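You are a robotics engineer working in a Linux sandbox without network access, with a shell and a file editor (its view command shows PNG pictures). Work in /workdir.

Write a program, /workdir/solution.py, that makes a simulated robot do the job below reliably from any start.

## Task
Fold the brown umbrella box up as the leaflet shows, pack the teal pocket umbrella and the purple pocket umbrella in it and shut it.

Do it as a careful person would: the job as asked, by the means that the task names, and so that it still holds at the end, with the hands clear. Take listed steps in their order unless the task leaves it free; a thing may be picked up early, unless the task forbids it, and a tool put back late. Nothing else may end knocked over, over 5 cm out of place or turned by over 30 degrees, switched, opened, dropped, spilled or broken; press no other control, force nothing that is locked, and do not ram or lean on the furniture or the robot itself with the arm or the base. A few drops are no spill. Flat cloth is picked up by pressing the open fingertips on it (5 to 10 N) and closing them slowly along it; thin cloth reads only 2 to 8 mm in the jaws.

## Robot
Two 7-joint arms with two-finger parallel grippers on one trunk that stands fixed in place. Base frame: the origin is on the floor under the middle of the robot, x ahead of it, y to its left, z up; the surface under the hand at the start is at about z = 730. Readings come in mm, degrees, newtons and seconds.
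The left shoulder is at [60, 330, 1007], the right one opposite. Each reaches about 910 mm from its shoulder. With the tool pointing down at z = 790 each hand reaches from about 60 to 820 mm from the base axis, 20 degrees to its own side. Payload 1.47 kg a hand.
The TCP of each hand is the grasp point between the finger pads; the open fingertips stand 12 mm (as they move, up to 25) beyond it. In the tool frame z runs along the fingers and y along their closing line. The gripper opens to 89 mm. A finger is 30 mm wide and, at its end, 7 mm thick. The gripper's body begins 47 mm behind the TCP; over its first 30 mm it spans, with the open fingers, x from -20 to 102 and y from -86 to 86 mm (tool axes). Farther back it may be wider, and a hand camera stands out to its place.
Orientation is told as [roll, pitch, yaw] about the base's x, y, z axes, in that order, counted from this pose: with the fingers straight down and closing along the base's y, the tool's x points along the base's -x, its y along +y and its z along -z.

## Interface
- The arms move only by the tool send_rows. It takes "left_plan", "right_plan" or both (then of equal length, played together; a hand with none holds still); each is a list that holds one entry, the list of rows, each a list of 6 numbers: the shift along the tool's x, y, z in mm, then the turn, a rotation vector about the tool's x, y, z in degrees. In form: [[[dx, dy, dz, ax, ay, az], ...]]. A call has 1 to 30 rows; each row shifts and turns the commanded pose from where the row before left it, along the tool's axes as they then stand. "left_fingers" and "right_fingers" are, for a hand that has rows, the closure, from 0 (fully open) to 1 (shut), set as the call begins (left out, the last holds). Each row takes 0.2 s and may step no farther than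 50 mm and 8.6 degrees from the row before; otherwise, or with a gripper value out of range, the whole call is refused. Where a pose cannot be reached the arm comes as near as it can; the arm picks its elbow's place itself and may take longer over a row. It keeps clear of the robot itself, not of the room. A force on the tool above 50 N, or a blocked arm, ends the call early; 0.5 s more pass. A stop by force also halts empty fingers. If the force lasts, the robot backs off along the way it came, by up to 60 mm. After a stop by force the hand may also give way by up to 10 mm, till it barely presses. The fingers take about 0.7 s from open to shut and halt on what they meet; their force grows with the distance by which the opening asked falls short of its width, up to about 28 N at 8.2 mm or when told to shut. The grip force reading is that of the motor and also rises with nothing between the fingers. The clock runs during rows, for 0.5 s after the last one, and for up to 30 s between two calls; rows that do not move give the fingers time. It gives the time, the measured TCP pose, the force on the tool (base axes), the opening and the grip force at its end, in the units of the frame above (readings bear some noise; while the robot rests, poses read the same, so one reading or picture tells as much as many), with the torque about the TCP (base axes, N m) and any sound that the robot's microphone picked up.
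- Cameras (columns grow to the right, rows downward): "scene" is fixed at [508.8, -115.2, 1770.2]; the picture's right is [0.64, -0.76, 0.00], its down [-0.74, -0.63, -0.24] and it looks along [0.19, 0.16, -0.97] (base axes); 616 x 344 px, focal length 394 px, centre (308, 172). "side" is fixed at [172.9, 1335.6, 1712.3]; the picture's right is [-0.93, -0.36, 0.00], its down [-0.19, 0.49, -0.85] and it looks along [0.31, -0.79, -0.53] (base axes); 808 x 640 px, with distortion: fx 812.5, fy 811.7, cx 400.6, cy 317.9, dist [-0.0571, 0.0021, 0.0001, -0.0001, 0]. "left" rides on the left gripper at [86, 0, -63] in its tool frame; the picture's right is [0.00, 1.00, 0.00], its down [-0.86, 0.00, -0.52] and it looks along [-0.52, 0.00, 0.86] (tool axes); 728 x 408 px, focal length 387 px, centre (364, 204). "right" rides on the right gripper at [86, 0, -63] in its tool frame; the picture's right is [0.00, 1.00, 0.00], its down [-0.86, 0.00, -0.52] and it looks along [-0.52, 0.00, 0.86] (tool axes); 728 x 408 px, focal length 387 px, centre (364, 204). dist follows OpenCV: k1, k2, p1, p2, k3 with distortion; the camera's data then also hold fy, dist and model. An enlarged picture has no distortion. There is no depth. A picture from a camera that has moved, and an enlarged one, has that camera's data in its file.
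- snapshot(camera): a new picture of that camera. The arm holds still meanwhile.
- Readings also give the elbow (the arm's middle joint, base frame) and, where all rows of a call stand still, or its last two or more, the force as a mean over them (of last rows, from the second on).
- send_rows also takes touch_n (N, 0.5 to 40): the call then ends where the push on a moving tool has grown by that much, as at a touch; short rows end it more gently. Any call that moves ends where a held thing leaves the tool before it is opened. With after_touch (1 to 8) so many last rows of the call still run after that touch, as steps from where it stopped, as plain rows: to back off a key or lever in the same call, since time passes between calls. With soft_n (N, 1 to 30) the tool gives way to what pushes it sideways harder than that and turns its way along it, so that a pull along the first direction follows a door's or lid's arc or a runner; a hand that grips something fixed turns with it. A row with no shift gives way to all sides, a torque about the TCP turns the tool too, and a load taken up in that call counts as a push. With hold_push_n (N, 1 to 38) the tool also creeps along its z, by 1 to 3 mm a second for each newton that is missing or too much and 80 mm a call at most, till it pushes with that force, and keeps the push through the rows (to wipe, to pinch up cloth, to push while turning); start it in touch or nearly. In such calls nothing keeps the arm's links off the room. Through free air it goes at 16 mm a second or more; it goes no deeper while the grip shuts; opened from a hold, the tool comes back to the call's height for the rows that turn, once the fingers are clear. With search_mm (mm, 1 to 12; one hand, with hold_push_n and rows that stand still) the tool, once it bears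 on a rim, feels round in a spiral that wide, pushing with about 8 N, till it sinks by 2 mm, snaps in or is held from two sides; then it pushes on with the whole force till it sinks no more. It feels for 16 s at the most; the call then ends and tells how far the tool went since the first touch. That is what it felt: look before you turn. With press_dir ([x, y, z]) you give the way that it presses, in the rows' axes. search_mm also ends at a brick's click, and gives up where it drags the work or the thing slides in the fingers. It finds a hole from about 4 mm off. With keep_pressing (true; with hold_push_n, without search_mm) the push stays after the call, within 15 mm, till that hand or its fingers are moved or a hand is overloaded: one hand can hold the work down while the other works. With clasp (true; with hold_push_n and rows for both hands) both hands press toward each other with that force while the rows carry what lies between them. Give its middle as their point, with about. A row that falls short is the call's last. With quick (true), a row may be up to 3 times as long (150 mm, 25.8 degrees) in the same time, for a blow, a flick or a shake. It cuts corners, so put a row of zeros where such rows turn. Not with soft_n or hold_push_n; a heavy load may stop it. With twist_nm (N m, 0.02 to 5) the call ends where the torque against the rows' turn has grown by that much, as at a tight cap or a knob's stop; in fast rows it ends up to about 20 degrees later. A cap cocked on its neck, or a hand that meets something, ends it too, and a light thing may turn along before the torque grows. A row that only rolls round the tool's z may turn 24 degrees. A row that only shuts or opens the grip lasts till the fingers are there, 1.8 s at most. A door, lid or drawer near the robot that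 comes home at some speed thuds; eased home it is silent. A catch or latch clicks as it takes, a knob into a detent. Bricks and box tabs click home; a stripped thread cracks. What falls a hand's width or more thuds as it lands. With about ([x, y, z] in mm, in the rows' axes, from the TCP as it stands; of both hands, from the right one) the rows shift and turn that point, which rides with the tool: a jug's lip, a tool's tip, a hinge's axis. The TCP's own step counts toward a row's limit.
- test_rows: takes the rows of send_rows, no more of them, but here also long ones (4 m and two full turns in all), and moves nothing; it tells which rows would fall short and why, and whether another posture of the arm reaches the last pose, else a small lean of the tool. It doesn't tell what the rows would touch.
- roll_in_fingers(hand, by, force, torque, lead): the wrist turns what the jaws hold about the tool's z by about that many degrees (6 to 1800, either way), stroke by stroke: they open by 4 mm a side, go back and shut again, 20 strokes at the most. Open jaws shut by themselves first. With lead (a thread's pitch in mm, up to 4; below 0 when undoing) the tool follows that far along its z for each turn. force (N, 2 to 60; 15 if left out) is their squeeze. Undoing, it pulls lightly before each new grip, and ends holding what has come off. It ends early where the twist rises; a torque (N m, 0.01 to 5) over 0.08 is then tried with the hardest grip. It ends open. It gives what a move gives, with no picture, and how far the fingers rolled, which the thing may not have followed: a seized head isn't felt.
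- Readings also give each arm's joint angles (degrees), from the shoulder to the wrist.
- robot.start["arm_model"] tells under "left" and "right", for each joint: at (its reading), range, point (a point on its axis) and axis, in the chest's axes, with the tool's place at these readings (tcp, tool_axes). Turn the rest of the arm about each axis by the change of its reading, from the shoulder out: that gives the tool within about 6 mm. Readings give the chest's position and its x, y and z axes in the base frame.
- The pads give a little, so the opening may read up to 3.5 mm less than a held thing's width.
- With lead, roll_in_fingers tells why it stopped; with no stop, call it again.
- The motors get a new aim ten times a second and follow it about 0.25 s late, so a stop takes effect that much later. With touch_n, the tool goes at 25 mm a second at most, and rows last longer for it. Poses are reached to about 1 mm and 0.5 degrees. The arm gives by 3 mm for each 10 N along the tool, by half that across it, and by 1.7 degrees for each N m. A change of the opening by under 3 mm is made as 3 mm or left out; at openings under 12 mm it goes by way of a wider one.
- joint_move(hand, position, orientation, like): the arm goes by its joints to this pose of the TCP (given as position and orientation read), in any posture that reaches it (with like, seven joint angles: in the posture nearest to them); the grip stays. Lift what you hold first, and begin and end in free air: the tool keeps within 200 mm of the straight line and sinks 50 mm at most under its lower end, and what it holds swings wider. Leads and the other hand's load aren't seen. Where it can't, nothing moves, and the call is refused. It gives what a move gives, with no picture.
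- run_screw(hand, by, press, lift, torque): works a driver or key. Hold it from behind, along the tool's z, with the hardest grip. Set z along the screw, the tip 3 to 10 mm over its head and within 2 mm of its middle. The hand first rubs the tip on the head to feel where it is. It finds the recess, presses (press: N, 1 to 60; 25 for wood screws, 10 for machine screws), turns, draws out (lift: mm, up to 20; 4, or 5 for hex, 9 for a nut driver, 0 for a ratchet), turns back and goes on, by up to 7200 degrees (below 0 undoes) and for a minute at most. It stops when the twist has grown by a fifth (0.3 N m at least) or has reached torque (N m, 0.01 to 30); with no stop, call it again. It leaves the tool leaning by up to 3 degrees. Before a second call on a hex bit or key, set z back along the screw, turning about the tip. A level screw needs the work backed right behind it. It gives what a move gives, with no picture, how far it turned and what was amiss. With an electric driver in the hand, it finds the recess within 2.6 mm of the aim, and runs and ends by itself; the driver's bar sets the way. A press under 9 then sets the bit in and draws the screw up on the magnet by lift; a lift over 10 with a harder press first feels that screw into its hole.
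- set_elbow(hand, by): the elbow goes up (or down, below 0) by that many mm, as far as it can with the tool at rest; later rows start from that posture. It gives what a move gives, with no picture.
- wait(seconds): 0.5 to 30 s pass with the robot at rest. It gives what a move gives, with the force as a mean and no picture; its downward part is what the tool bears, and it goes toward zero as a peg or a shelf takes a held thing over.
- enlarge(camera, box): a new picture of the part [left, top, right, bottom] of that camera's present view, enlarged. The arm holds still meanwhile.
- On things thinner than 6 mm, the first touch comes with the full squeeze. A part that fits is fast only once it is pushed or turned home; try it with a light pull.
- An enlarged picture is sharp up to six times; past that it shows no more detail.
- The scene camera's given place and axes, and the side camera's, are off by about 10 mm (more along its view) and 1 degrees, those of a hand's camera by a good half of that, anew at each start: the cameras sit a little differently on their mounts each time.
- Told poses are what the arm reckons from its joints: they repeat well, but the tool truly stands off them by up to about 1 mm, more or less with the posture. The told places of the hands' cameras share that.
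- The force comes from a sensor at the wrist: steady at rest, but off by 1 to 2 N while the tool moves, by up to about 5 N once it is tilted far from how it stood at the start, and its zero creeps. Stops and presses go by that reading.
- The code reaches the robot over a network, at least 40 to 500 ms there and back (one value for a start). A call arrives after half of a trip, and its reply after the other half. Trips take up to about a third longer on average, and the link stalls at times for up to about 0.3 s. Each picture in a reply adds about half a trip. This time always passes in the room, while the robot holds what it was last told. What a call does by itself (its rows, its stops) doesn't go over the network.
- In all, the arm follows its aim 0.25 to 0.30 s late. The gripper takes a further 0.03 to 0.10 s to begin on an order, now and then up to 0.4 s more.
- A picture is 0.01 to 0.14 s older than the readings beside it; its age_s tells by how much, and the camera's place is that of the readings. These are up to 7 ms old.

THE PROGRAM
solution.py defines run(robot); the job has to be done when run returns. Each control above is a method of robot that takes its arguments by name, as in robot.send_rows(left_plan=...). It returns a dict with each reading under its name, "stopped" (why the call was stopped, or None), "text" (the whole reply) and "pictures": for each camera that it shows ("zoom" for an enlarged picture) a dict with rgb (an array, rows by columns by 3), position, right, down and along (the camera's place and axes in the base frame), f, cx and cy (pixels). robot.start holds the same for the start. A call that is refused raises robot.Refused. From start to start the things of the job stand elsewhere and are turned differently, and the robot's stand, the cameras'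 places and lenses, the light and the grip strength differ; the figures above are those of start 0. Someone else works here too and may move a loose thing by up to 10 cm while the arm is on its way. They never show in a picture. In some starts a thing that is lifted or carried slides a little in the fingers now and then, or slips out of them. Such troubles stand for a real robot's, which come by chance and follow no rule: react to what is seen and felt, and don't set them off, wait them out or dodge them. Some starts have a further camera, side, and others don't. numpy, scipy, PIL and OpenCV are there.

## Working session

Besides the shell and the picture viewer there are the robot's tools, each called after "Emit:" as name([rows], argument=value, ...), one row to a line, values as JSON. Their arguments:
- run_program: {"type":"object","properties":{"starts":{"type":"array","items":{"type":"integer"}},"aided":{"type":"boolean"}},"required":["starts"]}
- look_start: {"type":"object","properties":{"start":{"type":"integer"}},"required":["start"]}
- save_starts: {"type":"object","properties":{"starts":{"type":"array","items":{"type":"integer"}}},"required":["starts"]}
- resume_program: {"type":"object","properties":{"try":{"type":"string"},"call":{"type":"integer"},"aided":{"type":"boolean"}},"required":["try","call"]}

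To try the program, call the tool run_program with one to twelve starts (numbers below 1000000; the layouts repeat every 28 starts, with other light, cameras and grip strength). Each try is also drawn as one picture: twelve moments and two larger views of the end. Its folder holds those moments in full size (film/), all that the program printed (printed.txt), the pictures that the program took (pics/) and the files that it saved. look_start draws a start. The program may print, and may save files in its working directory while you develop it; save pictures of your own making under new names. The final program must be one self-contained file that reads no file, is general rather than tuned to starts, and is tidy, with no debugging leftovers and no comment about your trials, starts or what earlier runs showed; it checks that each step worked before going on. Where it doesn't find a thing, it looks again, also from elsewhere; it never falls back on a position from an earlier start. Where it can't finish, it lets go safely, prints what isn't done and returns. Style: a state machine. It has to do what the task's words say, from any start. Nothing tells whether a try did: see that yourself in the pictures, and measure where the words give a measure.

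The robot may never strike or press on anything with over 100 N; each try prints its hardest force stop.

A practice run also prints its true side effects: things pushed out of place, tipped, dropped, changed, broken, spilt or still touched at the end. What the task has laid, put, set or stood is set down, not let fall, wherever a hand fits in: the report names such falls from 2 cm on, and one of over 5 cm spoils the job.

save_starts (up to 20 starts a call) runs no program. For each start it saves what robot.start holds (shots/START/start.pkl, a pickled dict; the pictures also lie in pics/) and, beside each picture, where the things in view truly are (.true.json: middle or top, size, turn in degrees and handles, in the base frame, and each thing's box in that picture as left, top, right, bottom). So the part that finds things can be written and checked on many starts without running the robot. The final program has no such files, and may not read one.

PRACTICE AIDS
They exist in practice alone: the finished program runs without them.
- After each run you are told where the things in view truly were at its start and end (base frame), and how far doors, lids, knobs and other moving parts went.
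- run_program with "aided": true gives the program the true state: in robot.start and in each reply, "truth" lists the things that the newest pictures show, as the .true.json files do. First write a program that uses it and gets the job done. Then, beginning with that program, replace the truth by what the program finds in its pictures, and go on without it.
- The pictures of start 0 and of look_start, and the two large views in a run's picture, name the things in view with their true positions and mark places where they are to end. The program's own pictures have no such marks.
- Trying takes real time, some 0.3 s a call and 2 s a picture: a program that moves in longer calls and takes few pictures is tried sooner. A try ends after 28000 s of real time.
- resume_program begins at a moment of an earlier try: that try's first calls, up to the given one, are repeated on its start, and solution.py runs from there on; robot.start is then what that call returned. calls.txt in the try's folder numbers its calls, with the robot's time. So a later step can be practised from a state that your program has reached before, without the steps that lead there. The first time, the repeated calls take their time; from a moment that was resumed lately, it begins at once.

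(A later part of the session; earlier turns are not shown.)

```bash
cd /workdir && cat src/f_states.py
```

```text
WING_OVER, FLAP_OVER = 142, 115
STANDING, EAR_IN, WING_UP, FLAP_UP = 55, 62, 76, 50


class Job(Handling):
    """The state machine. After every step, inspect sees what has come of it and names the next state."""

    def __init__(self, robot):
        super().__init__(robot)
        self.places = {}
        self.step, self.part, self.goal, self.zones = 'survey', None, None, []

    def survey(self):
        arms, start = self.arms, self.robot.start['pictures']
        first = [View(start[camera], self.mounts[camera]) for camera in self.mounts]
        self.box = search_box(first, {}, self.box, 250, 90)
        x, y, z = self.box[:3]
        arms.square_up()
        views = {hand: [] for hand in HANDS}
        for dx, dy, height, yaw in ((-90, 160, 270, 5), (50, 200, 250, 180), (40, 140, 260, 270), (20, 120, 150, 270)):
            poses = {hand: [upright((x + dx, y + s * dy, z + height), s * yaw)] * 2 for hand, s in SIGN.items()}
            arms.move_both(poses, dict.fromkeys(HANDS, OPEN))
            for hand in HANDS:
                views[hand].append(self.view(hand))
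        every = views['left'] + views['right']
        self.box, mounts, sure = calibrate(views, search_box(every, {}, self.box, 150, 45))
        if not sure:
            raise Trouble('the blank was not seen clearly')
        for hand in HANDS:
            self.mounts[hand][:] = mounts[hand]
        self.edge = find_table_edge(every, self.box[2])
        if self.edge is None:
            raise Trouble('the edge of the table was not found')
        for colour in UMBRELLAS:
            seen = [place for place in (find_umbrella(view, colour, self.box[2]) for view in every) if place is not None]
            self.umbrellas[colour] = seen[0] if seen else self.find_umbrella(colour)
        return 'inspect'

    def next_step(self):
        """The first step of the leaflet that is still to do, and the side or the umbrella that it is about."""
        folds = self.folds

        def lagging(least, *panels):
            return [hand for hand in HANDS if min(folds[f'{hand} {panel}'] for panel in panels) < least]

        if not is_locked(folds):
            if folds['wall top'] > 30:
                return 'lock', 'left'
            if lagging(STANDING, 'side'):
                return 'side', max(lagging(STANDING, 'side'), key=self.ease)
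            if lagging(EAR_IN, 'front ear', 'back ear'):
                return 'ears', lagging(EAR_IN, 'front ear', 'back ear')[0]
            return 'front', 'left'
        if self.lid_slope() < 8:
            if lagging(WING_UP, 'wing'):
                return 'wing', lagging(WING_UP, 'wing')[0]
            if folds['flap'] < FLAP_UP:
                return 'flap', None
        if self.lid_slope() < 33:
            return 'back_wall', None
        waiting = [colour for colour in UMBRELLAS if colour not in self.packed]
        if waiting:
            return 'pack', max(waiting, key=lambda colour: within(self.umbrellas[colour][:3], self.box)[0])
        return 'shut' if self.lid_slope() < 172 else 'done', None

    def lid_slope(self):
        return self.folds['back wall'] + self.folds['lid']

    def ease(self, hand):
        """How well a hand gets at its side of the blank."""
        s = SIGN[hand]
        reach = min(spare_reach(hand, self.at(0, v * s, 0, 273 * s)) for v in (90, 172))
        zone = placed(patch((-45, 45), (0, 186 * s)), self.box)
        return min(reach, 0), min(6, *(clearance([zone], place) for place in self.umbrellas.values())), reach

    def lane(self, width):
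        """The place on the table's edge, as central as may be, where a lane runs in between the umbrellas."""
        x, yaw = self.edge

        def merit(place):
            room = min(clearance([placed(patch((0, 420), (-1, 1)), place)], u) for u in self.umbrellas.values())
            return min(room, width / 2), -abs(place[1])

        return max((np.array([x - y * np.tan(np.radians(yaw)), y, self.box[2], yaw]) for y in range(-110, 111, 2)), key=merit)

    def station(self):
        """Where the box has to be for the step, and the room that the hands need round it.

        It is folded with its front panels over the table's edge, then turned so that a hand reaches round the lid.
        """
        if self.step == 'side' and self.folds[OTHER[self.part] + ' side'] < STANDING:
            return self.box, patch((-45, 45), (0, 186 * SIGN[self.part]))
        if self.step in ('side', 'ears', 'front', 'lock', 'wing'):
            if 'folding' not in self.places:
                lane = self.lane(400)
                self.places['folding'] = np.r_[placed((np.clip(495 - lane[0], 85, 112), 0, 0), lane), lane[3]]
            return self.places['folding'], patch((-120, 225), (-183, 183))
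        if 'packing' not in self.places:
            lane = self.lane(440)
            side = 1 if lane[1] >= 0 else -1
            self.places['packing'] = np.r_[placed((118, -112 * side, 0), lane), lane[3] + 90 * side]
        return self.places['packing'], patch((-86, 310), (-60, 60))

    def inspect(self):
        self.find_box()
        self.step, self.part = self.next_step()
        if self.step == 'done':
            return 'done'
        self.goal, room = self.station()
        astray = np.linalg.norm((self.box - self.goal)[:2]) > 30 or abs(self.box[3] - self.goal[3]) > 7
        self.zones = [] if self.step in ('pack', 'shut') else [placed(room, self.goal if astray else self.box)]
        if astray:
            self.zones += [placed(np.vstack(box_solids(self.folds)), place) for place in self.way(self.box, self.goal, self.pivot())]
        return 'clear_way' if self.in_the_way() else 'bring' if astray else self.step

    def look_round(self):
        for colour in UMBRELLAS:
            if colour not in self.packed:
                self.find_umbrella(colour)
        return 'inspect'

    def pivot(self):
        return 100 if is_locked(self.folds) else 50

    def in_the_way(self):
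        return [colour for colour in UMBRELLAS
                if self.zones and colour not in self.packed and clearance(self.zones, self.umbrellas[colour]) < 4]

    def clear_way(self):
        """Put an umbrella that lies in the way of the work further out."""
        colour = self.in_the_way()[0]
        self.find_umbrella(colour)
        if colour in self.in_the_way():
            hand = self.grasp(colour)
            goal = np.r_[self.umbrellas[colour][:3], self.edge[1]]
            while clearance(self.zones, goal) < 25:
                goal[1] += 5 * SIGN[hand]
            end = upright((*goal[:2], self.load[1][2] - 8), 180 * SIGN[hand] + goal[3])
            self.carry(end, 22)
            self.set_down(end)
            self.umbrellas[colour] = goal
        return 'inspect'

    def bring(self):
        """Slide the box to its station by a wall that stands."""
        if is_locked(self.folds):
            hand = 'right' if self.box[3] + self.goal[3] > 0 else 'left'
            self.slide(hand, (-63, 0, 33 if self.packed else 17), 270 * SIGN[hand], self.goal, self.pivot(), (7, 14))
        else:
            hand = max(HANDS, key=lambda h: (self.folds[h + ' side'] > STANDING, self.ease(h)[2]))
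            self.slide(hand, (0, 103 * SIGN[hand], 17), 180 * SIGN[hand], self.goal, self.pivot(), (1, 6))
        return 'inspect'

    def side(self):
        hand, s = self.part, SIGN[self.part]
        self.hold(OTHER[hand], 0, -45 * s, (0, -20 * s))
        self.check_box(hand)
        self.expect({hand + ' side': 83, hand + ' front ear': -5, hand + ' back ear': -5})
        self.fold_up(hand, (0, SIDE_V * s), (0, s), 43, 270 * s, 142, 50, 35)
        self.let_go(OTHER[hand])
        return 'inspect'

    def ears(self):
        hand, s = self.part, SIGN[self.part]
        self.hold(OTHER[hand], 0, -30 * s, (0, -20 * s))
        self.check_box(hand)
        front, back = (self.folds[f'{hand} {ear} ear'] for ear in ('front', 'back'))
        self.expect({hand + ' front ear': 77, hand + ' back ear': 89})
        if front < EAR_IN:
            self.fold_ear(hand, -1, 135)
        if back < EAR_IN:
            self.fold_ear(hand, 1, 157)
        self.true_up_side(hand)
        self.let_go(OTHER[hand])
        return 'inspect'

    def front(self):
        hand = self.part
        self.hold_side(OTHER[hand])
        self.check_box(hand)
        self.expect(ROLLED)
        self.roll_front(hand)
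        self.let_go(OTHER[hand])
        return 'inspect'

    def lock(self):
        hand = self.part
        self.hold_side(OTHER[hand])
        self.check_box(hand)
        self.expect(LOCKED)
        self.lock_front(hand)
        self.let_go(OTHER[hand])
        return 'inspect'

    def wing(self):
        hand, s = self.part, SIGN[self.part]
        self.hold(OTHER[hand], 175, -35 * s, (0, -20 * s))
        self.check_box(hand)
        self.expect({hand + ' wing': 0.6 * WING_OVER})
        self.fold_up(hand, (182, WING_V * s), (0, s), 34, 270 * s, WING_OVER, 40, 26)
        self.let_go(OTHER[hand])
        return 'look_round' if hand == 'right' else 'inspect'

    def roles(self):
        """The hand on the lid's side and the one on the tray's."""
        return HANDS[::self.lid_side]

    def flap(self):
        hand, holder = self.roles()
        self.arms.move(hand, self.at(300, 0, 165, 180 * self.lid_side))
        self.hold(holder, 160, 0, (-20, 0))
        self.check_box(hand)
        self.expect({'flap': 0.6 * FLAP_OVER})
        self.fold_up(hand, (FLAP_U, 0), (1, 0), 34.5, 180 * self.lid_side, FLAP_OVER, 50, 27)
        self.let_go(holder)
        return 'inspect'

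    def back_wall(self):
        hand, holder = self.roles()
        self.hold(holder, -20, 0, (-25, 0))
        self.check_box(hand)
        lying = self.lid_slope() < 8
        self.expect({'back wall': 43, 'lid': 5})
        if lying:
            self.lift_lid(hand)
        self.arms.move(hand, [self.against_lid(hand, u, z) for u, z in ((262, 130), (260, 40))], 0)
        self.descend(hand, self.against_lid(hand, 258, 12))
        self.arms.move(hand, self.crank(hand, (12, 16, *range(20, 91, 5))) + [self.against_lid(hand, 35, 145)] * 2, step=17)
        self.arms.wait(4)
        self.arms.move(hand, [self.against_lid(hand, u, z) for u, z in ((70, 147), (120, 150), (170, 165), (200, 195))], step=25)
        self.let_go(holder)
        return 'inspect'

    def pack(self):
        """Lay an umbrella across the tray: the first along the back wall, the second before it."""
        colour = self.part
        entry, depth, rest = (-16, 30, -23) if self.packed else (28, 18, 41)
        hand = self.grasp(colour)

        def inside(u, z):
            return self.at(u, 0, z, 180 * SIGN[hand] - 90 * self.lid_side, point=(0, 0, tip_length(46)))

        self.carry(inside(entry, 0))
        self.arms.move(hand, inside(entry, 66), step=35)
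        self.descend(hand, inside(entry, depth))
        self.arms.move(hand, [inside(rest, depth)] * 2, step=6)
        self.set_down(inside(rest, 0))
        self.umbrellas[colour] = np.r_[placed((rest, 0, 0), self.box), self.box[3] + 90]
        self.packed = {other for other in self.packed | {colour} if self.lies_well(self.find_umbrella(other))}
        return 'inspect'

    def lies_well(self, umbrella):
        """Whether an umbrella lies across the tray and leaves room for the wings at both ends."""
        u, v, _ = within(umbrella[:3], self.box)
        return -45 < u < 50 and abs(v) < 8 and abs(wrapped(umbrella[3] - self.box[3] - 90, 180)) < 8

    def shut(self):
        """One hand brings the lid down; the other backs the front wall and then tucks the flap in behind it."""
        hand, guide = self.roles()
        slope = self.lid_slope()
        self.expect({'back wall': 88, 'lid': 91})
        self.lower_lid(hand, guide, slope)
        self.tuck_flap(hand, guide)
        self.press_lid(hand)
        return 'inspect'

    def work(self, state='survey'):
        tries = Counter()
        while state != 'done':
            tries[state, self.step, self.part] += 1
            if tries[state, self.step, self.part] > (12 if state in ('inspect', 'look_round') else 4):
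                print(f'Not done: the step "{self.step}" did not work out, nor were the steps after it taken.')
                return
            try:
                state = getattr(self, state)()
            except (Trouble, self.robot.Refused) as trouble:
                print(f'{state}: {trouble}')
                self.get_clear()
                state = 'survey' if state == 'survey' else 'look_round'


def run(robot):
    Job(robot).work()
```

```bash
cd /workdir && cat dev/build.py && ls dev tools && cat dev/x_variants.py && cat tools/st.py && ls runs/038_start123 runs/038_start123/film && cat runs/038_start123/printed.txt | head -50
```

```text
"""build.py final | dev | resume RUN STATE[:k]"""
import sys,os,pickle,base64,re
src=''.join(open('/workdir/src/'+f).read() for f in sorted(os.listdir('/workdir/src')) if f.endswith('.py'))
compile(src,'solution.py','exec')
if sys.argv[1]!='final':
    resume=None
    if sys.argv[1]=='resume':
        S=pickle.load(open(f'/workdir/runs/{sys.argv[2]}/states.pkl','rb')); name,_,k=sys.argv[3].partition(':')
        n=[n for n in sorted(S) if pickle.loads(S[n])[0]==name][int(k or 0)]; resume=(n,base64.b64encode(S[n]).decode()); print('resume at call',n)
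    states=sorted(set(re.findall(r"return '(\w+)'",open('/workdir/src/f_states.py').read()))|set('survey inspect look_round clear_way bring side ears front lock wing flap back_wall pack shut'.split())|set(os.environ.get('STATES','').split()))
    extra=open(os.environ['EXTRA']).read() if os.environ.get('EXTRA') else ''
    src+=f'\n_EXTRA = {extra!r}\n_RESUME = {resume!r}\n_STATES = {states!r}\n_TRACED = {os.environ.get("TRACED","").split()!r}\n'+open('/workdir/dev/wrap.py').read()
compile(src,'solution.py','exec'); open('/workdir/solution.py','w').write(src)
dev:
build.py
fake.py
wrap.py
x_variants.py

tools:
chroma.py
cstat.py
cstat2.py
exp_shut.py
fits.py
geo.py
grid.py
kin.py
lay.py
lib0.py
rect.py
refit.py
sheet.py
st.py
steps.py
sum.py
t1.py
vt.py
_k=int(P.T['box']['centre'][0]+P.T['box']['centre'][1]*3)
globals()['_SAB']=[_k%2==0]
_log('VARIANT',FLAP_OVER,_SAB)
def _sab(f,k=_k):
    def g(self,*a):
        if _SAB[0]:
            _SAB[0]=False
            if k%4==0: self.arms.wait(8); raise Trouble('sabotage')
            self.arms.move(a[0],[self.on_lid(a[0],76)]*2,step=4,touch_n=10); self.arms.wait(15); raise Trouble('sabotage')
        return f(self,*a)
    return g
Job.tuck_flap=_sab(Job.tuck_flap)
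"""st.py RUN pattern keys : running truth state at lines matching the pattern"""
import sys,re
keys=sys.argv[3].split(); S={}
for l in open(f'/workdir/runs/{sys.argv[1]}/log.txt'):
    if l.startswith('   #'): S.update(re.findall(r'(\w+)=(\S+)',l))
    if re.search(sys.argv[2],l): print(sys.argv[1][4:],l.strip()[:int(sys.argv[4]) if len(sys.argv)>4 else 24],'|',' '.join(f'{k}={S.get(k,0)}' for k in keys))
runs/038_start123:
calls.txt
film
film.png
log.txt
p005_left.png
p006_right.png
p008_left.png
p009_right.png
p011_left.png
p012_right.png
p014_left.png
p015_right.png
p018_left.png
p019_right.png
p024_right.png
p039_left.png
p040_right.png
p048_left.png
p049_right.png
p054_left.png
p068_left.png
p069_right.png
p074_left.png
p088_left.png
p089_right.png
p094_right.png
p108_left.png
p109_right.png
p116_left.png
p127_left.png
p128_right.png
p135_left.png
p153_left.png
p154_right.png
p159_left.png
p173_left.png
p174_right.png
p179_right.png
p193_left.png
p195_right.png
p197_left.png
p198_right.png
p207_left.png
p208_right.png
p214_right.png
p228_left.png
p229_right.png
p234_right.png
p250_left.png
p251_right.png
p253_right.png
p266_left.png
p268_left.png
p269_right.png
p271_left.png
p284_left.png
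p286_left.png
p288_left.png
p289_right.png
p299_left.png
p300_right.png
p317_left.png
p318_right.png
p320_left.png
p321_right.png
p323_left.png
p324_right.png
p326_left.png
p327_right.png
p329_left.png
p330_right.png
p332_left.png
p333_right.png
p350_left.png
p351_right.png
p368_left.png
p369_right.png
p370_scene.png
pics
pics.pkl
printed.txt
solution.py
states.pkl

runs/038_start123/film:
00_0s.png
01_37s.png
02_74s.png
03_99s.png
04_142s.png
05_209s.png
06_294s.png
07_406s.png
08_560s.png
09_670s.png
10_787s.png
11_833s.png
shut: sabotage
Not done: the step "shut" did not work out, nor were the steps after it taken.
```

```bash
cd /workdir && for d in runs/038*; do echo "== $d"; cat $d/printed.txt | tail -12 | cut -c1-200; done; grep -c "send_rows J" runs/038*/log.txt; grep "joint_move" runs/038*/log.txt | cut -c1-250
```

```text
== runs/038_start123
shut: sabotage
Not done: the step "shut" did not work out, nor were the steps after it taken.
== runs/038_start127
shut: sabotage
== runs/038_start134
pack: a finger met something on its way down
shut: sabotage
== runs/038_start151
== runs/038_start154
shut: sabotage
== runs/038_start162
shut: sabotage
== runs/038_start179
== runs/038_start22
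shut: sabotage
runs/038_start123/log.txt:0
runs/038_start127/log.txt:0
runs/038_start134/log.txt:0
runs/038_start151/log.txt:1
runs/038_start154/log.txt:0
runs/038_start162/log.txt:0
runs/038_start179/log.txt:0
runs/038_start22/log.txt:0
runs/038_start123/log.txt:   #1 t2 joint_move J -19,8,-15,104,2,68,146 | 102,-29,-85,107,-30,77,-155 box=572,-110,731/5/0 teal=573,169,744/-29/0 purple=567,-362,744/-10/0
runs/038_start123/log.txt:   #2 t6 joint_move J -19,8,-15,104,2,68,146 | -68,2,72,109,-2,70,-175 
runs/038_start127/log.txt:   #1 t3 joint_move J 44,-4,-27,122,-2,62,-162 | 56,-11,-26,112,-5,78,-149 box=477,41,731/15/0 teal=504,275,744/8/0 purple=514,-236,744/7/0
runs/038_start127/log.txt:   #2 t5 joint_move J 44,-4,-27,122,-2,62,-162 | 27,-10,-0,112,0,78,-153 
runs/038_start134/log.txt:   #1 t3 joint_move J 14,1,5,113,0,66,-161 | 19,-5,-2,120,-0,65,-163 box=545,-7,731/22/0 teal=574,263,744/0/0 purple=567,-245,744/-23/0
runs/038_start151/log.txt:   #1 t4 joint_move J -31,-15,-1,118,-0,78,148 | 16,-18,-12,129,-4,69,-174 box=572,-109,731/5/0 teal=573,170,744/-29/0 purple=567,-362,744/-10/0
runs/038_start154/log.txt:   #1 t5 joint_move J 40,-14,-13,114,-3,80,-153 | -17,5,26,110,-3,65,-170 box=481,25,731/13/0 teal=488,273,744/5/0 purple=517,-242,744/7/0
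runs/038_start162/log.txt:   #1 t4 joint_move J 49,-11,-20,112,-4,79,-150 | -0,10,13,106,-2,65,-166 box=545,-7,731/22/0 teal=574,263,744/0/0 purple=567,-245,744/-23/0
runs/038_start179/log.txt:   #1 t2 joint_move J 12,7,18,106,-2,66,-149 | 76,-40,-43,123,-26,88,-139 box=572,-109,731/5/0 teal=573,170,744/-29/0 purple=567,-362,744/-10/0
runs/038_start179/log.txt:   #2 t4 joint_move J 12,7,18,106,-2,66,-149 | 42,-28,-21,125,-10,82,-155 
runs/038_start22/log.txt:   #1 t3 joint_move J 39,-18,-15,122,-5,76,-154 | 42,-24,-20,127,-8,75,-154 box=545,-7,731/22/0 teal=574,263,744/0/0 purple=567,-245,744/-23/0
```

```bash
cd /workdir && cat dev/wrap.py && awk '/#27[0-9] |#28[0-9] /{f=1} f' runs/038_start123/log.txt | cut -c1-260 | sed -n 20,130p
```

```text
# ================= development wrapper (never part of the final program)
import pickle as _pk, base64 as _b64, traceback as _tb, time as _time
np.set_printoptions(suppress=True, precision=1, linewidth=220)
_LOG = open('log.txt', 'w')
def _log(*a): print(*a, file=_LOG, flush=True)
def _f(a, n=1): return ','.join('%.*f' % (n, x) for x in np.ravel(a))
def _short(k): return {'lid': 'lid'}.get(k) or ''.join(w[0] for w in k.split()) + ('g' if 'wing' in k else '')
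class _Proxy:
    def __init__(s, robot):
        s.r = robot; s.start = robot.start; s.Refused = robot.Refused; s.n = 0; s.job = None; s.T = {}; s.old = {}; s.t = 0; s.depth = 0; s.pics = []
        s.take(robot.start)
    def take(s, r):
        t = r.get('truth')
        for x in (t['things'] if isinstance(t, dict) else t or []):
            s.T[x['name'].replace('brown umbrella box', '').replace(' pocket umbrella', '').replace('lid ', '').strip() or 'box'] = x
    def changes(s):
        N = {_short(k): int(round(v['now'])) for k, v in sorted(s.T.items()) if 'now' in v}
        for k in ('box', 'teal', 'purple'):
            if k in s.T: t = s.T[k]; N[k] = '%d,%d,%d/%d/%d' % (*t['centre'], wrapped(t['yaw'] + 90), t['tilt'])
        o = ' '.join('%s=%s' % (k, v) for k, v in N.items() if s.old.get(k, 0) != v); s.old = N
        return o
    def err(s, place, name='box'):
        if name not in s.T or place is None: return ''
        t = s.T[name]
        return 'err %s/%.1f' % (_f(about_z(-place[3])[:2, :2] @ (place[:2] - t['centre'][:2])), wrapped(place[3] - t['yaw'] - 90))
    def call(s, name, **kw):
        r = getattr(s.r, name)(**kw); s.n += 1; s.take(r); s.t = r.get('time', s.t); j = s.job
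        if name == 'snapshot':
            s.pics.append(dict(n=s.n, camera=kw['camera'], picture={k: v for k, v in r['pictures'][kw['camera']].items() if k != 'rgb'}, truth=dict(s.T), state=s.state,
                               box=j.box.copy(), folds=dict(j.folds), mount=j.mounts[kw['camera']].copy(), stack=list(s.stack)))
            cv2.imwrite('p%03d_%s.png' % (s.n, kw['camera']), r['pictures'][kw['camera']]['rgb'][..., ::-1]); _pk.dump(s.pics, open('pics.pkl', 'wb'))
            _log('   #%d pic %s %s' % (s.n, kw['camera'], s.changes()))
            return r
        o = '   #%d t%.0f' % (s.n, s.t); keep = j.arms.reading; j.arms.reading = r
        for h in HANDS:
            if h + '_plan' in kw or name == 'wait' and np.linalg.norm(j.arms.force(h)) > 1.5:
                o += ' %s %s F%s g%.0f' % (h[0].upper(), _f(j.where(h, (0, 0, tip_length(j.arms.gap(h))))), _f(about_z(-j.box[3]) @ j.arms.force(h)), j.arms.gap(h)) + ('/%.0fN' % r[h + '_finger_force'] if 'lock_front' in s.stack else '')
        j.arms.reading = keep
        if name in ('set_elbow', 'joint_move') or max(np.abs(r[h + '_joint angles'])[[0, 6]].max() for h in HANDS) > 168: o += ' %s J %s | %s' % (name, *(_f(r[h + '_joint angles'], 0) for h in HANDS))
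        if r.get('stopped'): o += ' STOP ' + ('touch' if 'as much' in r['stopped'] else 'left' if 'held thing' in r['stopped'] else r['stopped'][:90])
        o += ''.join(' [%s: %s]' % (k[:24], str(v)[:110]) for k, v in r.items() if 'heard' in k or 'out of reach' in k)
        _log(o, s.changes())
        return r
    def __getattr__(s, name): return lambda **kw: s.call(name, **kw)
def _trace(cls, name, P, after=None):
    f = getattr(cls, name)
    def g(self, *a, **k):
        _log('%s(%s)' % (name, ' '.join(x if isinstance(x, str) else _f(x, 0) for x in a if isinstance(x, (str, int, float, np.ndarray)))))
        P.stack.append(name)
        try: out = f(self, *a, **k)
        except Trouble as e:
            if not getattr(e, 'told', 0): _log('TROUBLE in', name, e); e.told = 1
            raise
        finally: P.stack.pop()
        if after: _log('   ->', after(self, out, *a))
        return out
    setattr(cls, name, g)
def run(robot):
    P = _Proxy(robot); P.stack = []; P.state = ''; job = P.job = Job(P); saved = {}
    for name in ('find_box', 'check_box', 'hold', 'hold_side', 'let_go', 'slide', 'fold_ear', 'true_up_side', 'roll_front', 'lock_front', 'lift_lid', 'grasp', 'set_down', 'carry', 'fold_up', 'get_clear', 'lower_lid', 'tuck_flap', 'press_lid', *_TRACED):
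        if hasattr(Job, name): _trace(Job, name, P)
    _trace(Job, 'find_umbrella', P, lambda s, o, c: '%s %s' % (o, P.err(o, c)))
    fb = fit_box
    def fb2(views, place, folds, loose):
        p, f, sure = fb(views, place, folds, loose)
        _log('   fit', _f(p), P.err(p), 'sure' if sure else 'UNSURE', _FITINFO[0], ' '.join('%s=%.0f' % (_short(k), v) + ('(%+.0f)' % (v - P.T[k]['now']) if k in P.T else '') for k, v in f.items() if k in loose))
        return p, f, sure
    ft = fit; _FITINFO = ['']
    def ft2(*a):
        x, d, g = ft(*a); _FITINFO[0] = 'sd %s ag %s' % (_f(d[:3]), _f(g, 2))
        if len(a) > 4: _log('   calib', _f(x), P.err(x[:4]), _FITINFO[0])
        return x, d, g
    globals().update(fit_box=fb2, fit=ft2)
    def state_wrapper(name):
        f = getattr(Job, name)
        def g(self):
            P.state = name; _log('==== %s call %d t%.0f cpu%.0f' % (name, P.n, P.t, _time.process_time()), self.part if name != 'inspect' else 'J %s | %s' % tuple(_f(self.arms.reading[h + '_joint angles'], 0) for h in HANDS))
            d = {k: v for k, v in vars(self).items() if k not in ('robot', 'arms')}
            saved[P.n] = _pk.dumps((name, d, self.arms.aim)); _pk.dump(saved, open('states.pkl', 'wb'))
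            return f(self)
        setattr(Job, name, g)
    for name in _STATES:
        if hasattr(Job, name): state_wrapper(name)
    state = 'survey'
    if _RESUME:
        P.n = _RESUME[0]; state, d, aim = _pk.loads(_b64.b64decode(_RESUME[1])); vars(job).update(d); job.arms.aim = aim or job.arms.aim
    if _EXTRA: exec(_EXTRA, globals(), dict(P=P, job=job))
    try: job.work(state)
    except SystemExit: pass
    except Exception: _log(_tb.format_exc()); print(_tb.format_exc()[-600:])
    P.old = {}; P.call('snapshot', camera='scene'); _log('END t%.0f' % P.t)
   -> [467.2  28.  730.  359.4] err -0.8,-0.0/-0.6
find_umbrella(purple)
   #285 t609 L 40.4,40.1,187.5 F0.3,-0.6,-0.1 g89 R 300.7,0.3,206.8 F0.0,-0.2,0.3 g89 
   #286 pic left 
   -> [467.9 -30.  730.    0.1] err -1.1,-0.0/0.1
==== inspect call 286 t609 cpu13 J 32,23,9,93,-4,64,42 | -11,-11,15,131,3,59,92
find_box()
   #287 t613 L -100.2,-1.3,176.5 F0.3,-0.2,-0.3 g89 R 215.4,0.4,206.8 F0.4,-0.1,0.1 g89 
   #288 pic left 
   #289 pic right 
   fit 468.5,7.1,730.0,-90.1 err -0.1,-0.5/-0.1 sure sd 0.3,0.3,0.2 ag 0.90,0.83 bw=38(-2) lid=10(+4) f=67(-1) lbe=88(+4) lwg=83(-2) rbe=91(+6) rwg=86(+3)
==== shut call 289 t613 cpu13 None
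lower_lid(right left 47)
   #290 t616 L -99.9,-0.7,52.7 F0.3,0.3,-0.7 g0 R 239.6,0.6,70.3 F-0.3,0.2,-0.1 g0 
   #291 t618 L -91.1,-1.3,26.3 F0.5,0.2,-0.6 g0 
   #292 t620 L -79.4,-0.5,26.9 F-1.1,0.4,-0.2 g0 box=469,4,731/-90/0 teal=469,26,747/0/0 purple=469,-33,747/0/0
   #293 t632 R -5.8,0.0,81.5 F0.4,0.9,1.9 g0 bw=91 lwg=87 lid=67 rwg=87 teal=468,25,747/0/0
   #294 t634 R -10.2,0.1,69.0 F0.7,-0.4,1.3 g0 lid=75
   #295 t650 rs=89
get_clear()
let_go(left)
   #296 t651 L -81.7,-1.4,94.0 F-1.2,-0.2,-1.8 g0 bw=87 f=-39 lid=78 box=470,0,731/-90/0 teal=470,22,747/0/0 purple=471,-37,747/0/0
let_go(right)
   #297 t653 R -9.9,0.2,98.9 F0.4,-0.1,0.4 g0 bw=85 f=-7 lwg=86 lid=67
==== look_round call 297 t653 cpu14 None
==== inspect call 297 t653 cpu14 J 26,6,-3,134,42,36,80 | 13,22,29,111,-14,50,140
find_box()
   #298 t655 L -99.8,0.1,177.5 F0.3,-0.1,-0.3 g89 R 215.0,0.3,206.6 F0.3,-0.4,0.1 g88 bw=51 f=-6 lwg=85 lid=44 rwg=84
   #299 pic left 
   #300 pic right 
   fit 470.5,-1.1,730.0,-89.4 err 1.1,0.5/0.6 UNSURE sd 0.4,0.5,0.4 ag 0.46,0.03 bw=85(+35) lid=89(+44) f=67(+73) lbe=88(+4) lwg=83(-2) rbe=91(+6) rwg=86(+2)
   fit 470.4,-1.0,730.0,-89.6 err 1.0,0.4/0.4 sure sd 0.3,0.5,0.3 ag 1.00,0.95 bw=51(+1) lid=44(+0) f=67(+73) lbe=88(+4) lwg=83(-2) rbe=91(+6) rwg=86(+2)
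==== shut call 300 t655 cpu14 None
lower_lid(right left 96)
   #301 t658 L -99.3,0.3,54.3 F0.3,0.5,-0.4 g0 R 148.7,0.6,64.3 F-0.1,0.1,0.2 g0 lbe=88 rbe=89
   #302 t660 L -90.2,0.3,27.9 F0.4,0.3,-0.3 g0 
   #303 t662 L -78.9,0.6,28.0 F-1.1,0.4,-0.2 g0 bw=50 box=470,-4,731/-90/0 teal=470,18,747/0/0 purple=471,-41,747/0/0
   #304 t670 R -5.3,0.9,82.1 F0.9,-0.1,0.5 g0 bw=90 lwg=87 lid=67 rwg=87
tuck_flap(right left)
   #305 t674 L -71.9,0.2,61.2 F0.6,0.5,-0.7 g0 lid=68 teal=470,17,747/0/0
   #306 t675 L -66.5,0.1,59.1 F-1.3,0.4,-0.4 g0 bw=88 f=-11 lid=70
   #307 t677 L -65.8,-0.0,58.3 F-0.9,0.2,-0.5 g0 f=-12
   #308 t678 L -65.8,0.0,58.2 F-0.6,-0.1,-0.6 g0 
   #309 t680 L -66.0,0.2,48.0 F-2.2,0.9,-0.6 g0 R -11.4,0.7,68.3 F2.7,-1.5,5.5 g0 bw=90 f=-37 lid=77
   #310 t682 L -113.5,-0.0,68.5 F0.8,0.6,-0.9 g0 f=-6 lid=78
press_lid(right)
   #311 t685 R -12.9,1.1,48.0 F2.3,-1.6,8.1 g0 bw=91 f=-7 lid=88
   #312 t690 R -13.0,1.2,48.0 F2.0,-1.6,7.9 g0 teal=470,18,747/0/0
   #313 t693 R -12.9,0.4,54.2 F-0.8,-0.4,0.8 g0 bw=89 f=-6 lid=86
   #314 t694 R -12.5,0.3,154.2 F0.4,-0.2,0.3 g0 bw=74 f=-2 lwg=85 lid=61 rwg=85
   #315 t705 
==== inspect call 315 t705 cpu14 J 24,9,-4,136,46,35,72 | 27,15,14,108,-4,57,132
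find_box()
   #316 t707 L -99.9,0.4,177.4 F0.3,-0.5,-0.3 g89 R 216.3,0.4,206.5 F0.1,-0.4,0.2 g89 bw=52 f=-1 lid=52 rwg=84
   #317 pic left 
   #318 pic right 
   fit 470.0,-4.9,730.0,-89.6 err 0.9,0.0/0.4 UNSURE sd 0.4,0.5,0.4 ag 0.60,0.03 bw=85(+34) lid=89(+37) f=67(+68) lbe=88(-0) lwg=83(-2) rbe=91(+2) rwg=86(+2)
   fit 470.0,-4.8,730.0,-89.7 err 0.8,-0.0/0.3 UNSURE sd 0.3,0.5,0.3 ag 1.00,0.32 bw=86(+34) f=67(+68) lbe=88(-0) lwg=85(-0) rbe=91(+2) rwg=86(+2)
   fit 470.0,-4.8,730.0,-89.7 err 0.8,-0.0/0.3 UNSURE sd 0.4,0.5,0.4 ag 0.60,0.03 bw=85(+34) lid=89(+37) f=67(+68) lbe=88(-0) lwg=83(-2) rbe=91(+2) rwg=86(+2)
   fit 470.0,-4.8,730.0,-89.7 err 0.8,-0.0/0.3 UNSURE sd 0.3,0.5,0.3 ag 1.00,0.32 bw=86(+34) f=67(+68) lbe=88(-0) lwg=85(-0) rbe=91(+2) rwg=86(+2)
   #319 t711 L -99.9,0.1,287.5 F0.3,-0.2,-0.5 g89 R 216.3,0.5,317.5 F0.2,-0.3,0.2 g89 
   #320 pic left 
   #321 pic right 
   fit 471.0,-4.8,730.0,-89.9 err 0.8,1.0/0.1 UNSURE sd 0.4,0.4,0.3 ag 0.77,0.01 bw=84(+32) lid=88(+36) f=67(+68) lbe=88(-0) lwg=83(-2) rbe=91(+2) rwg=86(+2)
   fit 470.8,-4.8,730.0,-89.9 err 0.8,0.8/0.1 UNSURE sd 0.4,0.4,0.3 ag 0.94,0.35 bw=85(+33) f=57(+59) lbe=88(-0) lwg=88(+3) rbe=91(+2) rwg=86(+2)
   fit 471.0,-4.8,730.0,-89.9 err 0.8,1.0/0.1 UNSURE sd 0.4,0.4,0.3 ag 0.77,0.01 bw=84(+32) lid=88(+36) f=67(+68) lbe=88(-0) lwg=83(-2) rbe=91(+2) rwg=86(+2)
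   fit 470.8,-4.8,730.0,-89.9 err 0.8,0.8/0.1 UNSURE sd 0.4,0.4,0.3 ag 0.94,0.35 bw=85(+33) f=57(+59) lbe=88(-0) lwg=88(+3) rbe=91(+2) rwg=86(+2)
   #322 t715 L -100.6,0.2,176.7 F0.7,-0.3,-0.4 g89 R 216.1,0.7,206.6 F0.4,-0.5,0.3 g89 
   #323 pic left 
   #324 pic right 
   fit 470.1,-5.1,730.0,-89.5 err 1.1,0.1/0.5 UNSURE sd 0.4,0.5,0.4 ag 0.59,0.03 bw=85(+34) lid=89(+37) f=67(+68) lbe=88(-0) lwg=83(-2) rbe=91(+2) rwg=86(+2)
   fit 470.1,-5.1,730.0,-89.5 err 1.1,0.1/0.5 UNSURE sd 0.3,0.5,0.4 ag 1.00,0.31 bw=86(+35) f=67(+68) lbe=88(-0) lwg=83(-2) rbe=91(+2) rwg=86(+2)
   fit 470.0,-5.0,730.0,-89.5 err 1.0,0.0/0.5 UNSURE sd 0.4,0.5,0.4 ag 0.60,0.03 bw=85(+34) lid=89(+37) f=67(+68) lbe=88(-0) lwg=83(-2) rbe=91(+2) rwg=86(+2)
   fit 470.1,-5.1,730.0,-89.5 err 1.1,0.1/0.5 UNSURE sd 0.3,0.5,0.4 ag 1.00,0.31 bw=86(+35) f=67(+68) lbe=88(-0) lwg=83(-2) rbe=91(+2) rwg=86(+2)
   #325 t718 L -100.2,0.0,237.5 F0.5,0.2,-0.7 g89 R 216.6,0.4,267.3 F0.4,-0.0,0.1 g89 
   #326 pic left 
   #327 pic right 
   fit 470.3,-4.9,730.0,-89.8 err 0.9,0.3/0.2 UNSURE sd 0.5,0.3,0.3 ag 0.68,0.02 bw=84(+33) lid=88(+36) f=67(+68) lbe=88(-0) lwg=83(-2) rbe=91(+2) rwg=86(+2)
   fit 470.2,-4.9,730.0,-89.8 err 0.9,0.2/0.2 UNSURE sd 0.4,0.3,0.3 ag 0.94,0.36 bw=86(+34) f=68(+69) lbe=88(-0) lwg=86(+0) rbe=91(+2) rwg=86(+2)
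   fit 470.3,-4.9,730.0,-89.8 err 0.9,0.3/0.2 UNSURE sd 0.5,0.3,0.3 ag 0.71,0.02 bw=84(+33) lid=88(+36) f=67(+68) lbe=88(-0) lwg=83(-2) rbe=91(+2) rwg=86(+2)
   fit 470.2,-4.9,730.0,-89.8 err 0.9,0.2/0.2 UNSURE sd 0.4,0.3,0.3 ag 0.90,0.36 bw=86(+34) f=67(+69) lbe=88(-0) lwg=86(+1) rbe=91(+2) rwg=86(+2)
   #328 t723 L -100.4,-0.3,337.2 F0.4,0.1,-0.6 g89 R 216.3,0.2,366.4 F-0.2,-0.4,0.2 g89 
   #329 pic left 
   #330 pic right 
   fit 471.1,-5.1,730.0,-89.9 err 1.1,1.1/0.1 UNSURE sd 0.5,0.4,0.3 ag 0.84,0.00 bw=89(+38) lid=91(+39) f=66(+67) lbe=88(-0) lwg=83(-2) rbe=91(+2) rwg=86(+2)
   fit 471.0,-5.2,730.0,-89.7 err 1.2,1.0/0.3 UNSURE sd 0.4,0.4,0.2 ag 0.60,0.96 bw=51(-0) lid=53(+1) f=65(+66) lbe=88(-0) lwg=88(+3) rbe=91(+2) rwg=86(+3)
   fit 471.0,-5.1,730.0,-89.8 err 1.1,1.0/0.2 sure sd 0.4,0.4,0.2 ag 1.00,1.00 bw=51(-0) lid=53(+1) lbe=88(-0) lwg=88(+3) rbe=91(+2) rwg=86(+3)
   #331 t727 L -100.8,0.0,176.3 F0.6,-0.2,-0.8 g89 R 215.8,0.8,206.6 F-0.1,-0.3,0.1 g89 
   #332 pic left 
   #333 pic right 
   fit 470.1,-5.0,730.0,-89.5 err 1.0,0.1/0.5 sure sd 0.3,0.5,0.3 ag 1.00,1.00 bw=51(-0) lid=52(+0) lbe=88(-0) lwg=89(+4) rbe=91(+2) rwg=86(+3)
==== shut call 333 t727 cpu23 None
lower_lid(right left 103)
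   #334 t730 L -99.4,0.1,53.7 F0.7,0.1,-0.6 g0 R 150.5,0.4,64.4 F-0.4,0.2,0.0 g0 
   #335 t732 L -91.0,0.5,27.7 F0.5,0.5,-0.8 g0 
   #336 t734 L -78.9,0.2,27.6 F-0.6,0.6,-0.4 g0 bw=51 box=471,-8,731/-90/0 teal=470,14,747/0/0 purple=471,-45,747/0/0
   #337 t742 R -4.6,0.4,81.1 F0.6,-0.2,0.8 g0 bw=85 lwg=87 lid=73 rwg=87 wt=85 box=471,-8,731/-89/0 teal=471,14,747/0/0 purple=472,-45,747/1/0
tuck_flap(right left)
   #338 t746 L -73.3,-0.0,60.9 F-0.9,0.6,-0.5 g0 bw=84 f=-2 lid=74
   #339 t747 L -66.2,0.2,58.1 F0.1,-0.1,-1.0 g0 bw=85 f=-8 lid=75 box=471,-11,731/-89/0 teal=471,11,747/0/0 purple=472,-48,747/1/0
   #340 t749 L -66.3,0.2,58.8 F0.5,0.2,-1.4 g0 
   #341 t750 L -66.2,0.2,58.9 F0.5,0.1,-1.4 g0 
   #342 t752 L -66.1,-0.1,47.8 F-1.7,1.4,-0.6 g0 R -9.9,0.3,66.8 F2.6,-1.2,5.5 g0 bw=86 f=-34 lid=82 purple=472,-48,747/0/0
   #343 t754 L -113.7,-0.5,68.4 F0.6,0.4,-0.6 g0 f=-6 lid=83
press_lid(right)
   #344 t756 R -12.4,0.5,47.3 F2.8,-2.7,8.2 g0 bw=88 f=-12 lid=91 purple=472,-48,747/1/0
   #345 t762 R -12.6,0.6,47.3 F2.5,-2.6,8.1 g0 box=472,-11,731/-89/0
   #346 t764 R -11.5,0.2,52.8 F0.2,-0.1,0.8 g0 bw=87 f=-6 lid=89
   #347 t765 R -11.8,0.4,153.4 F0.1,-0.1,0.1 g0 bw=75 f=-2 lwg=86 lid=61 rwg=85
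   #348 t776 lwg=85
==== inspect call 348 t776 cpu24 J 30,9,-9,136,47,35,72 | 40,15,-1,109,0,57,128
```

View /workdir/runs/038_start123/film.png

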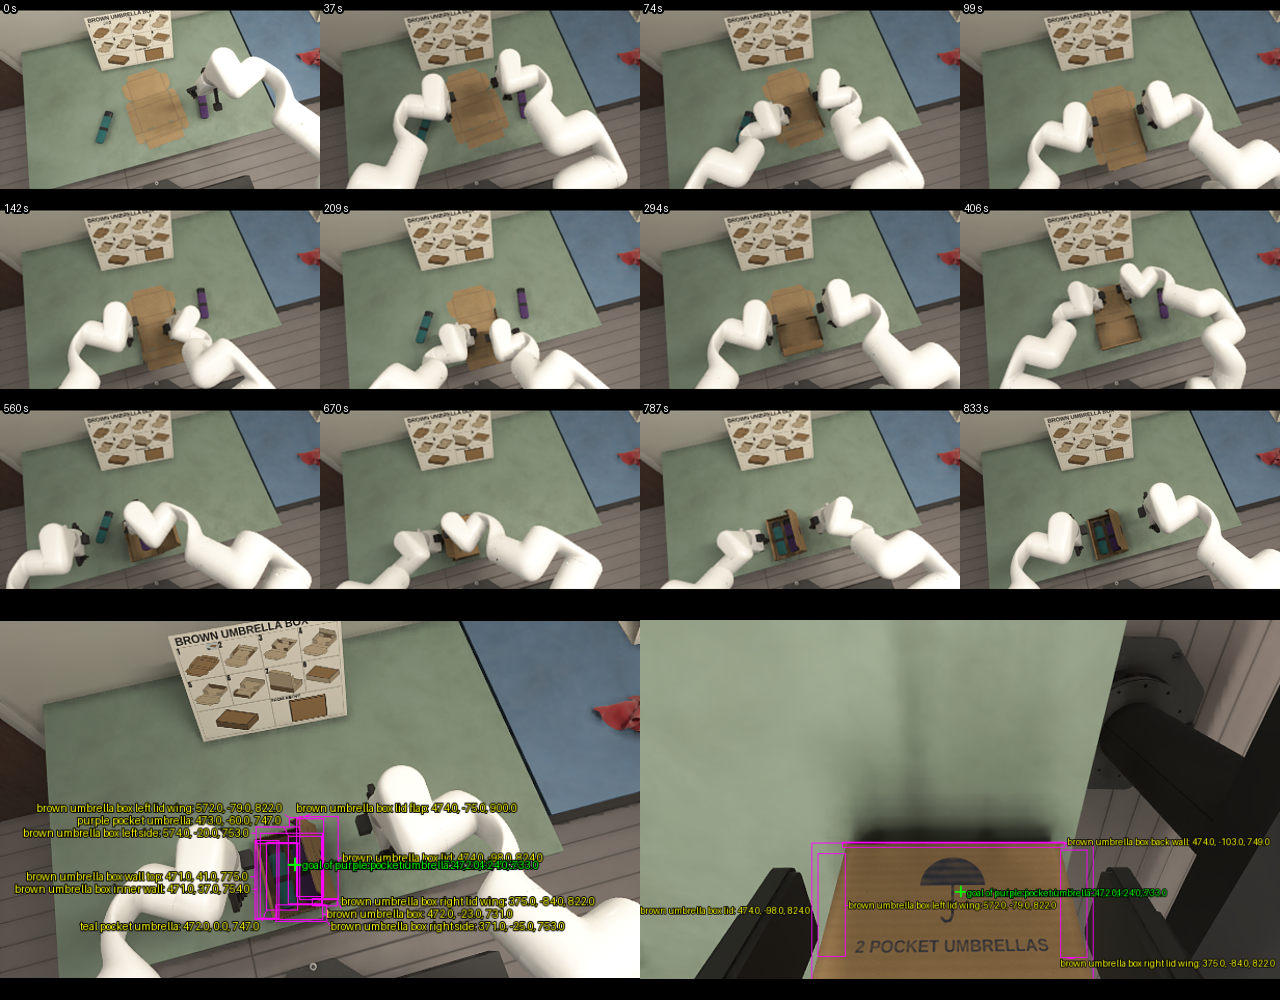

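```bash
cd /workdir; grep -n "TROUBLE" runs/038_start134/log.txt
```

```text
(no output)
```

```bash
cd /workdir && n=$(grep -n "TROUBLE" runs/038_start134/log.txt | head -1 | cut -d: -f1); sed -n "$((n-32)),$((n+70))p" runs/038_start134/log.txt | cut -c1-220
```

```text
sed: invalid option -- '3'
Usage: sed [OPTION]... {script-only-if-no-other-script} [input-file]...

  -n, --quiet, --silent
                 suppress automatic printing of pattern space
      --debug
                 annotate program execution
  -e script, --expression=script
                 add the script to the commands to be executed
  -f script-file, --file=script-file
                 add the contents of script-file to the commands to be executed
  --follow-symlinks
                 follow symlinks when processing in place
  -i[SUFFIX], --in-place[=SUFFIX]
                 edit files in place (makes backup if SUFFIX supplied)
  -l N, --line-length=N
                 specify the desired line-wrap length for the 'l' command
  --posix
                 disable all GNU extensions.
  -E, -r, --regexp-extended
                 use extended regular expressions in the script
                 (for portability use POSIX -E).
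  -s, --separate
                 consider files as separate rather than as a single,
                 continuous long stream.
      --sandbox
                 operate in sandbox mode (disable e/r/w commands).
  -u, --unbuffered
                 load minimal amounts of data from the input files and flush
                 the output buffers more often
  -z, --null-data
                 separate lines by NUL characters
      --help     display this help and exit
      --version  output version information and exit

If no -e, --expression, -f, or --file option is given, then the first
non-option argument is taken as the sed script to interpret.  All
remaining arguments are names of input files; if no input files are
specified, then the standard input is read.

GNU sed home page: <https://www.gnu.org/software/sed/>.
General help using GNU software: <https://www.gnu.org/gethelp/>.
```

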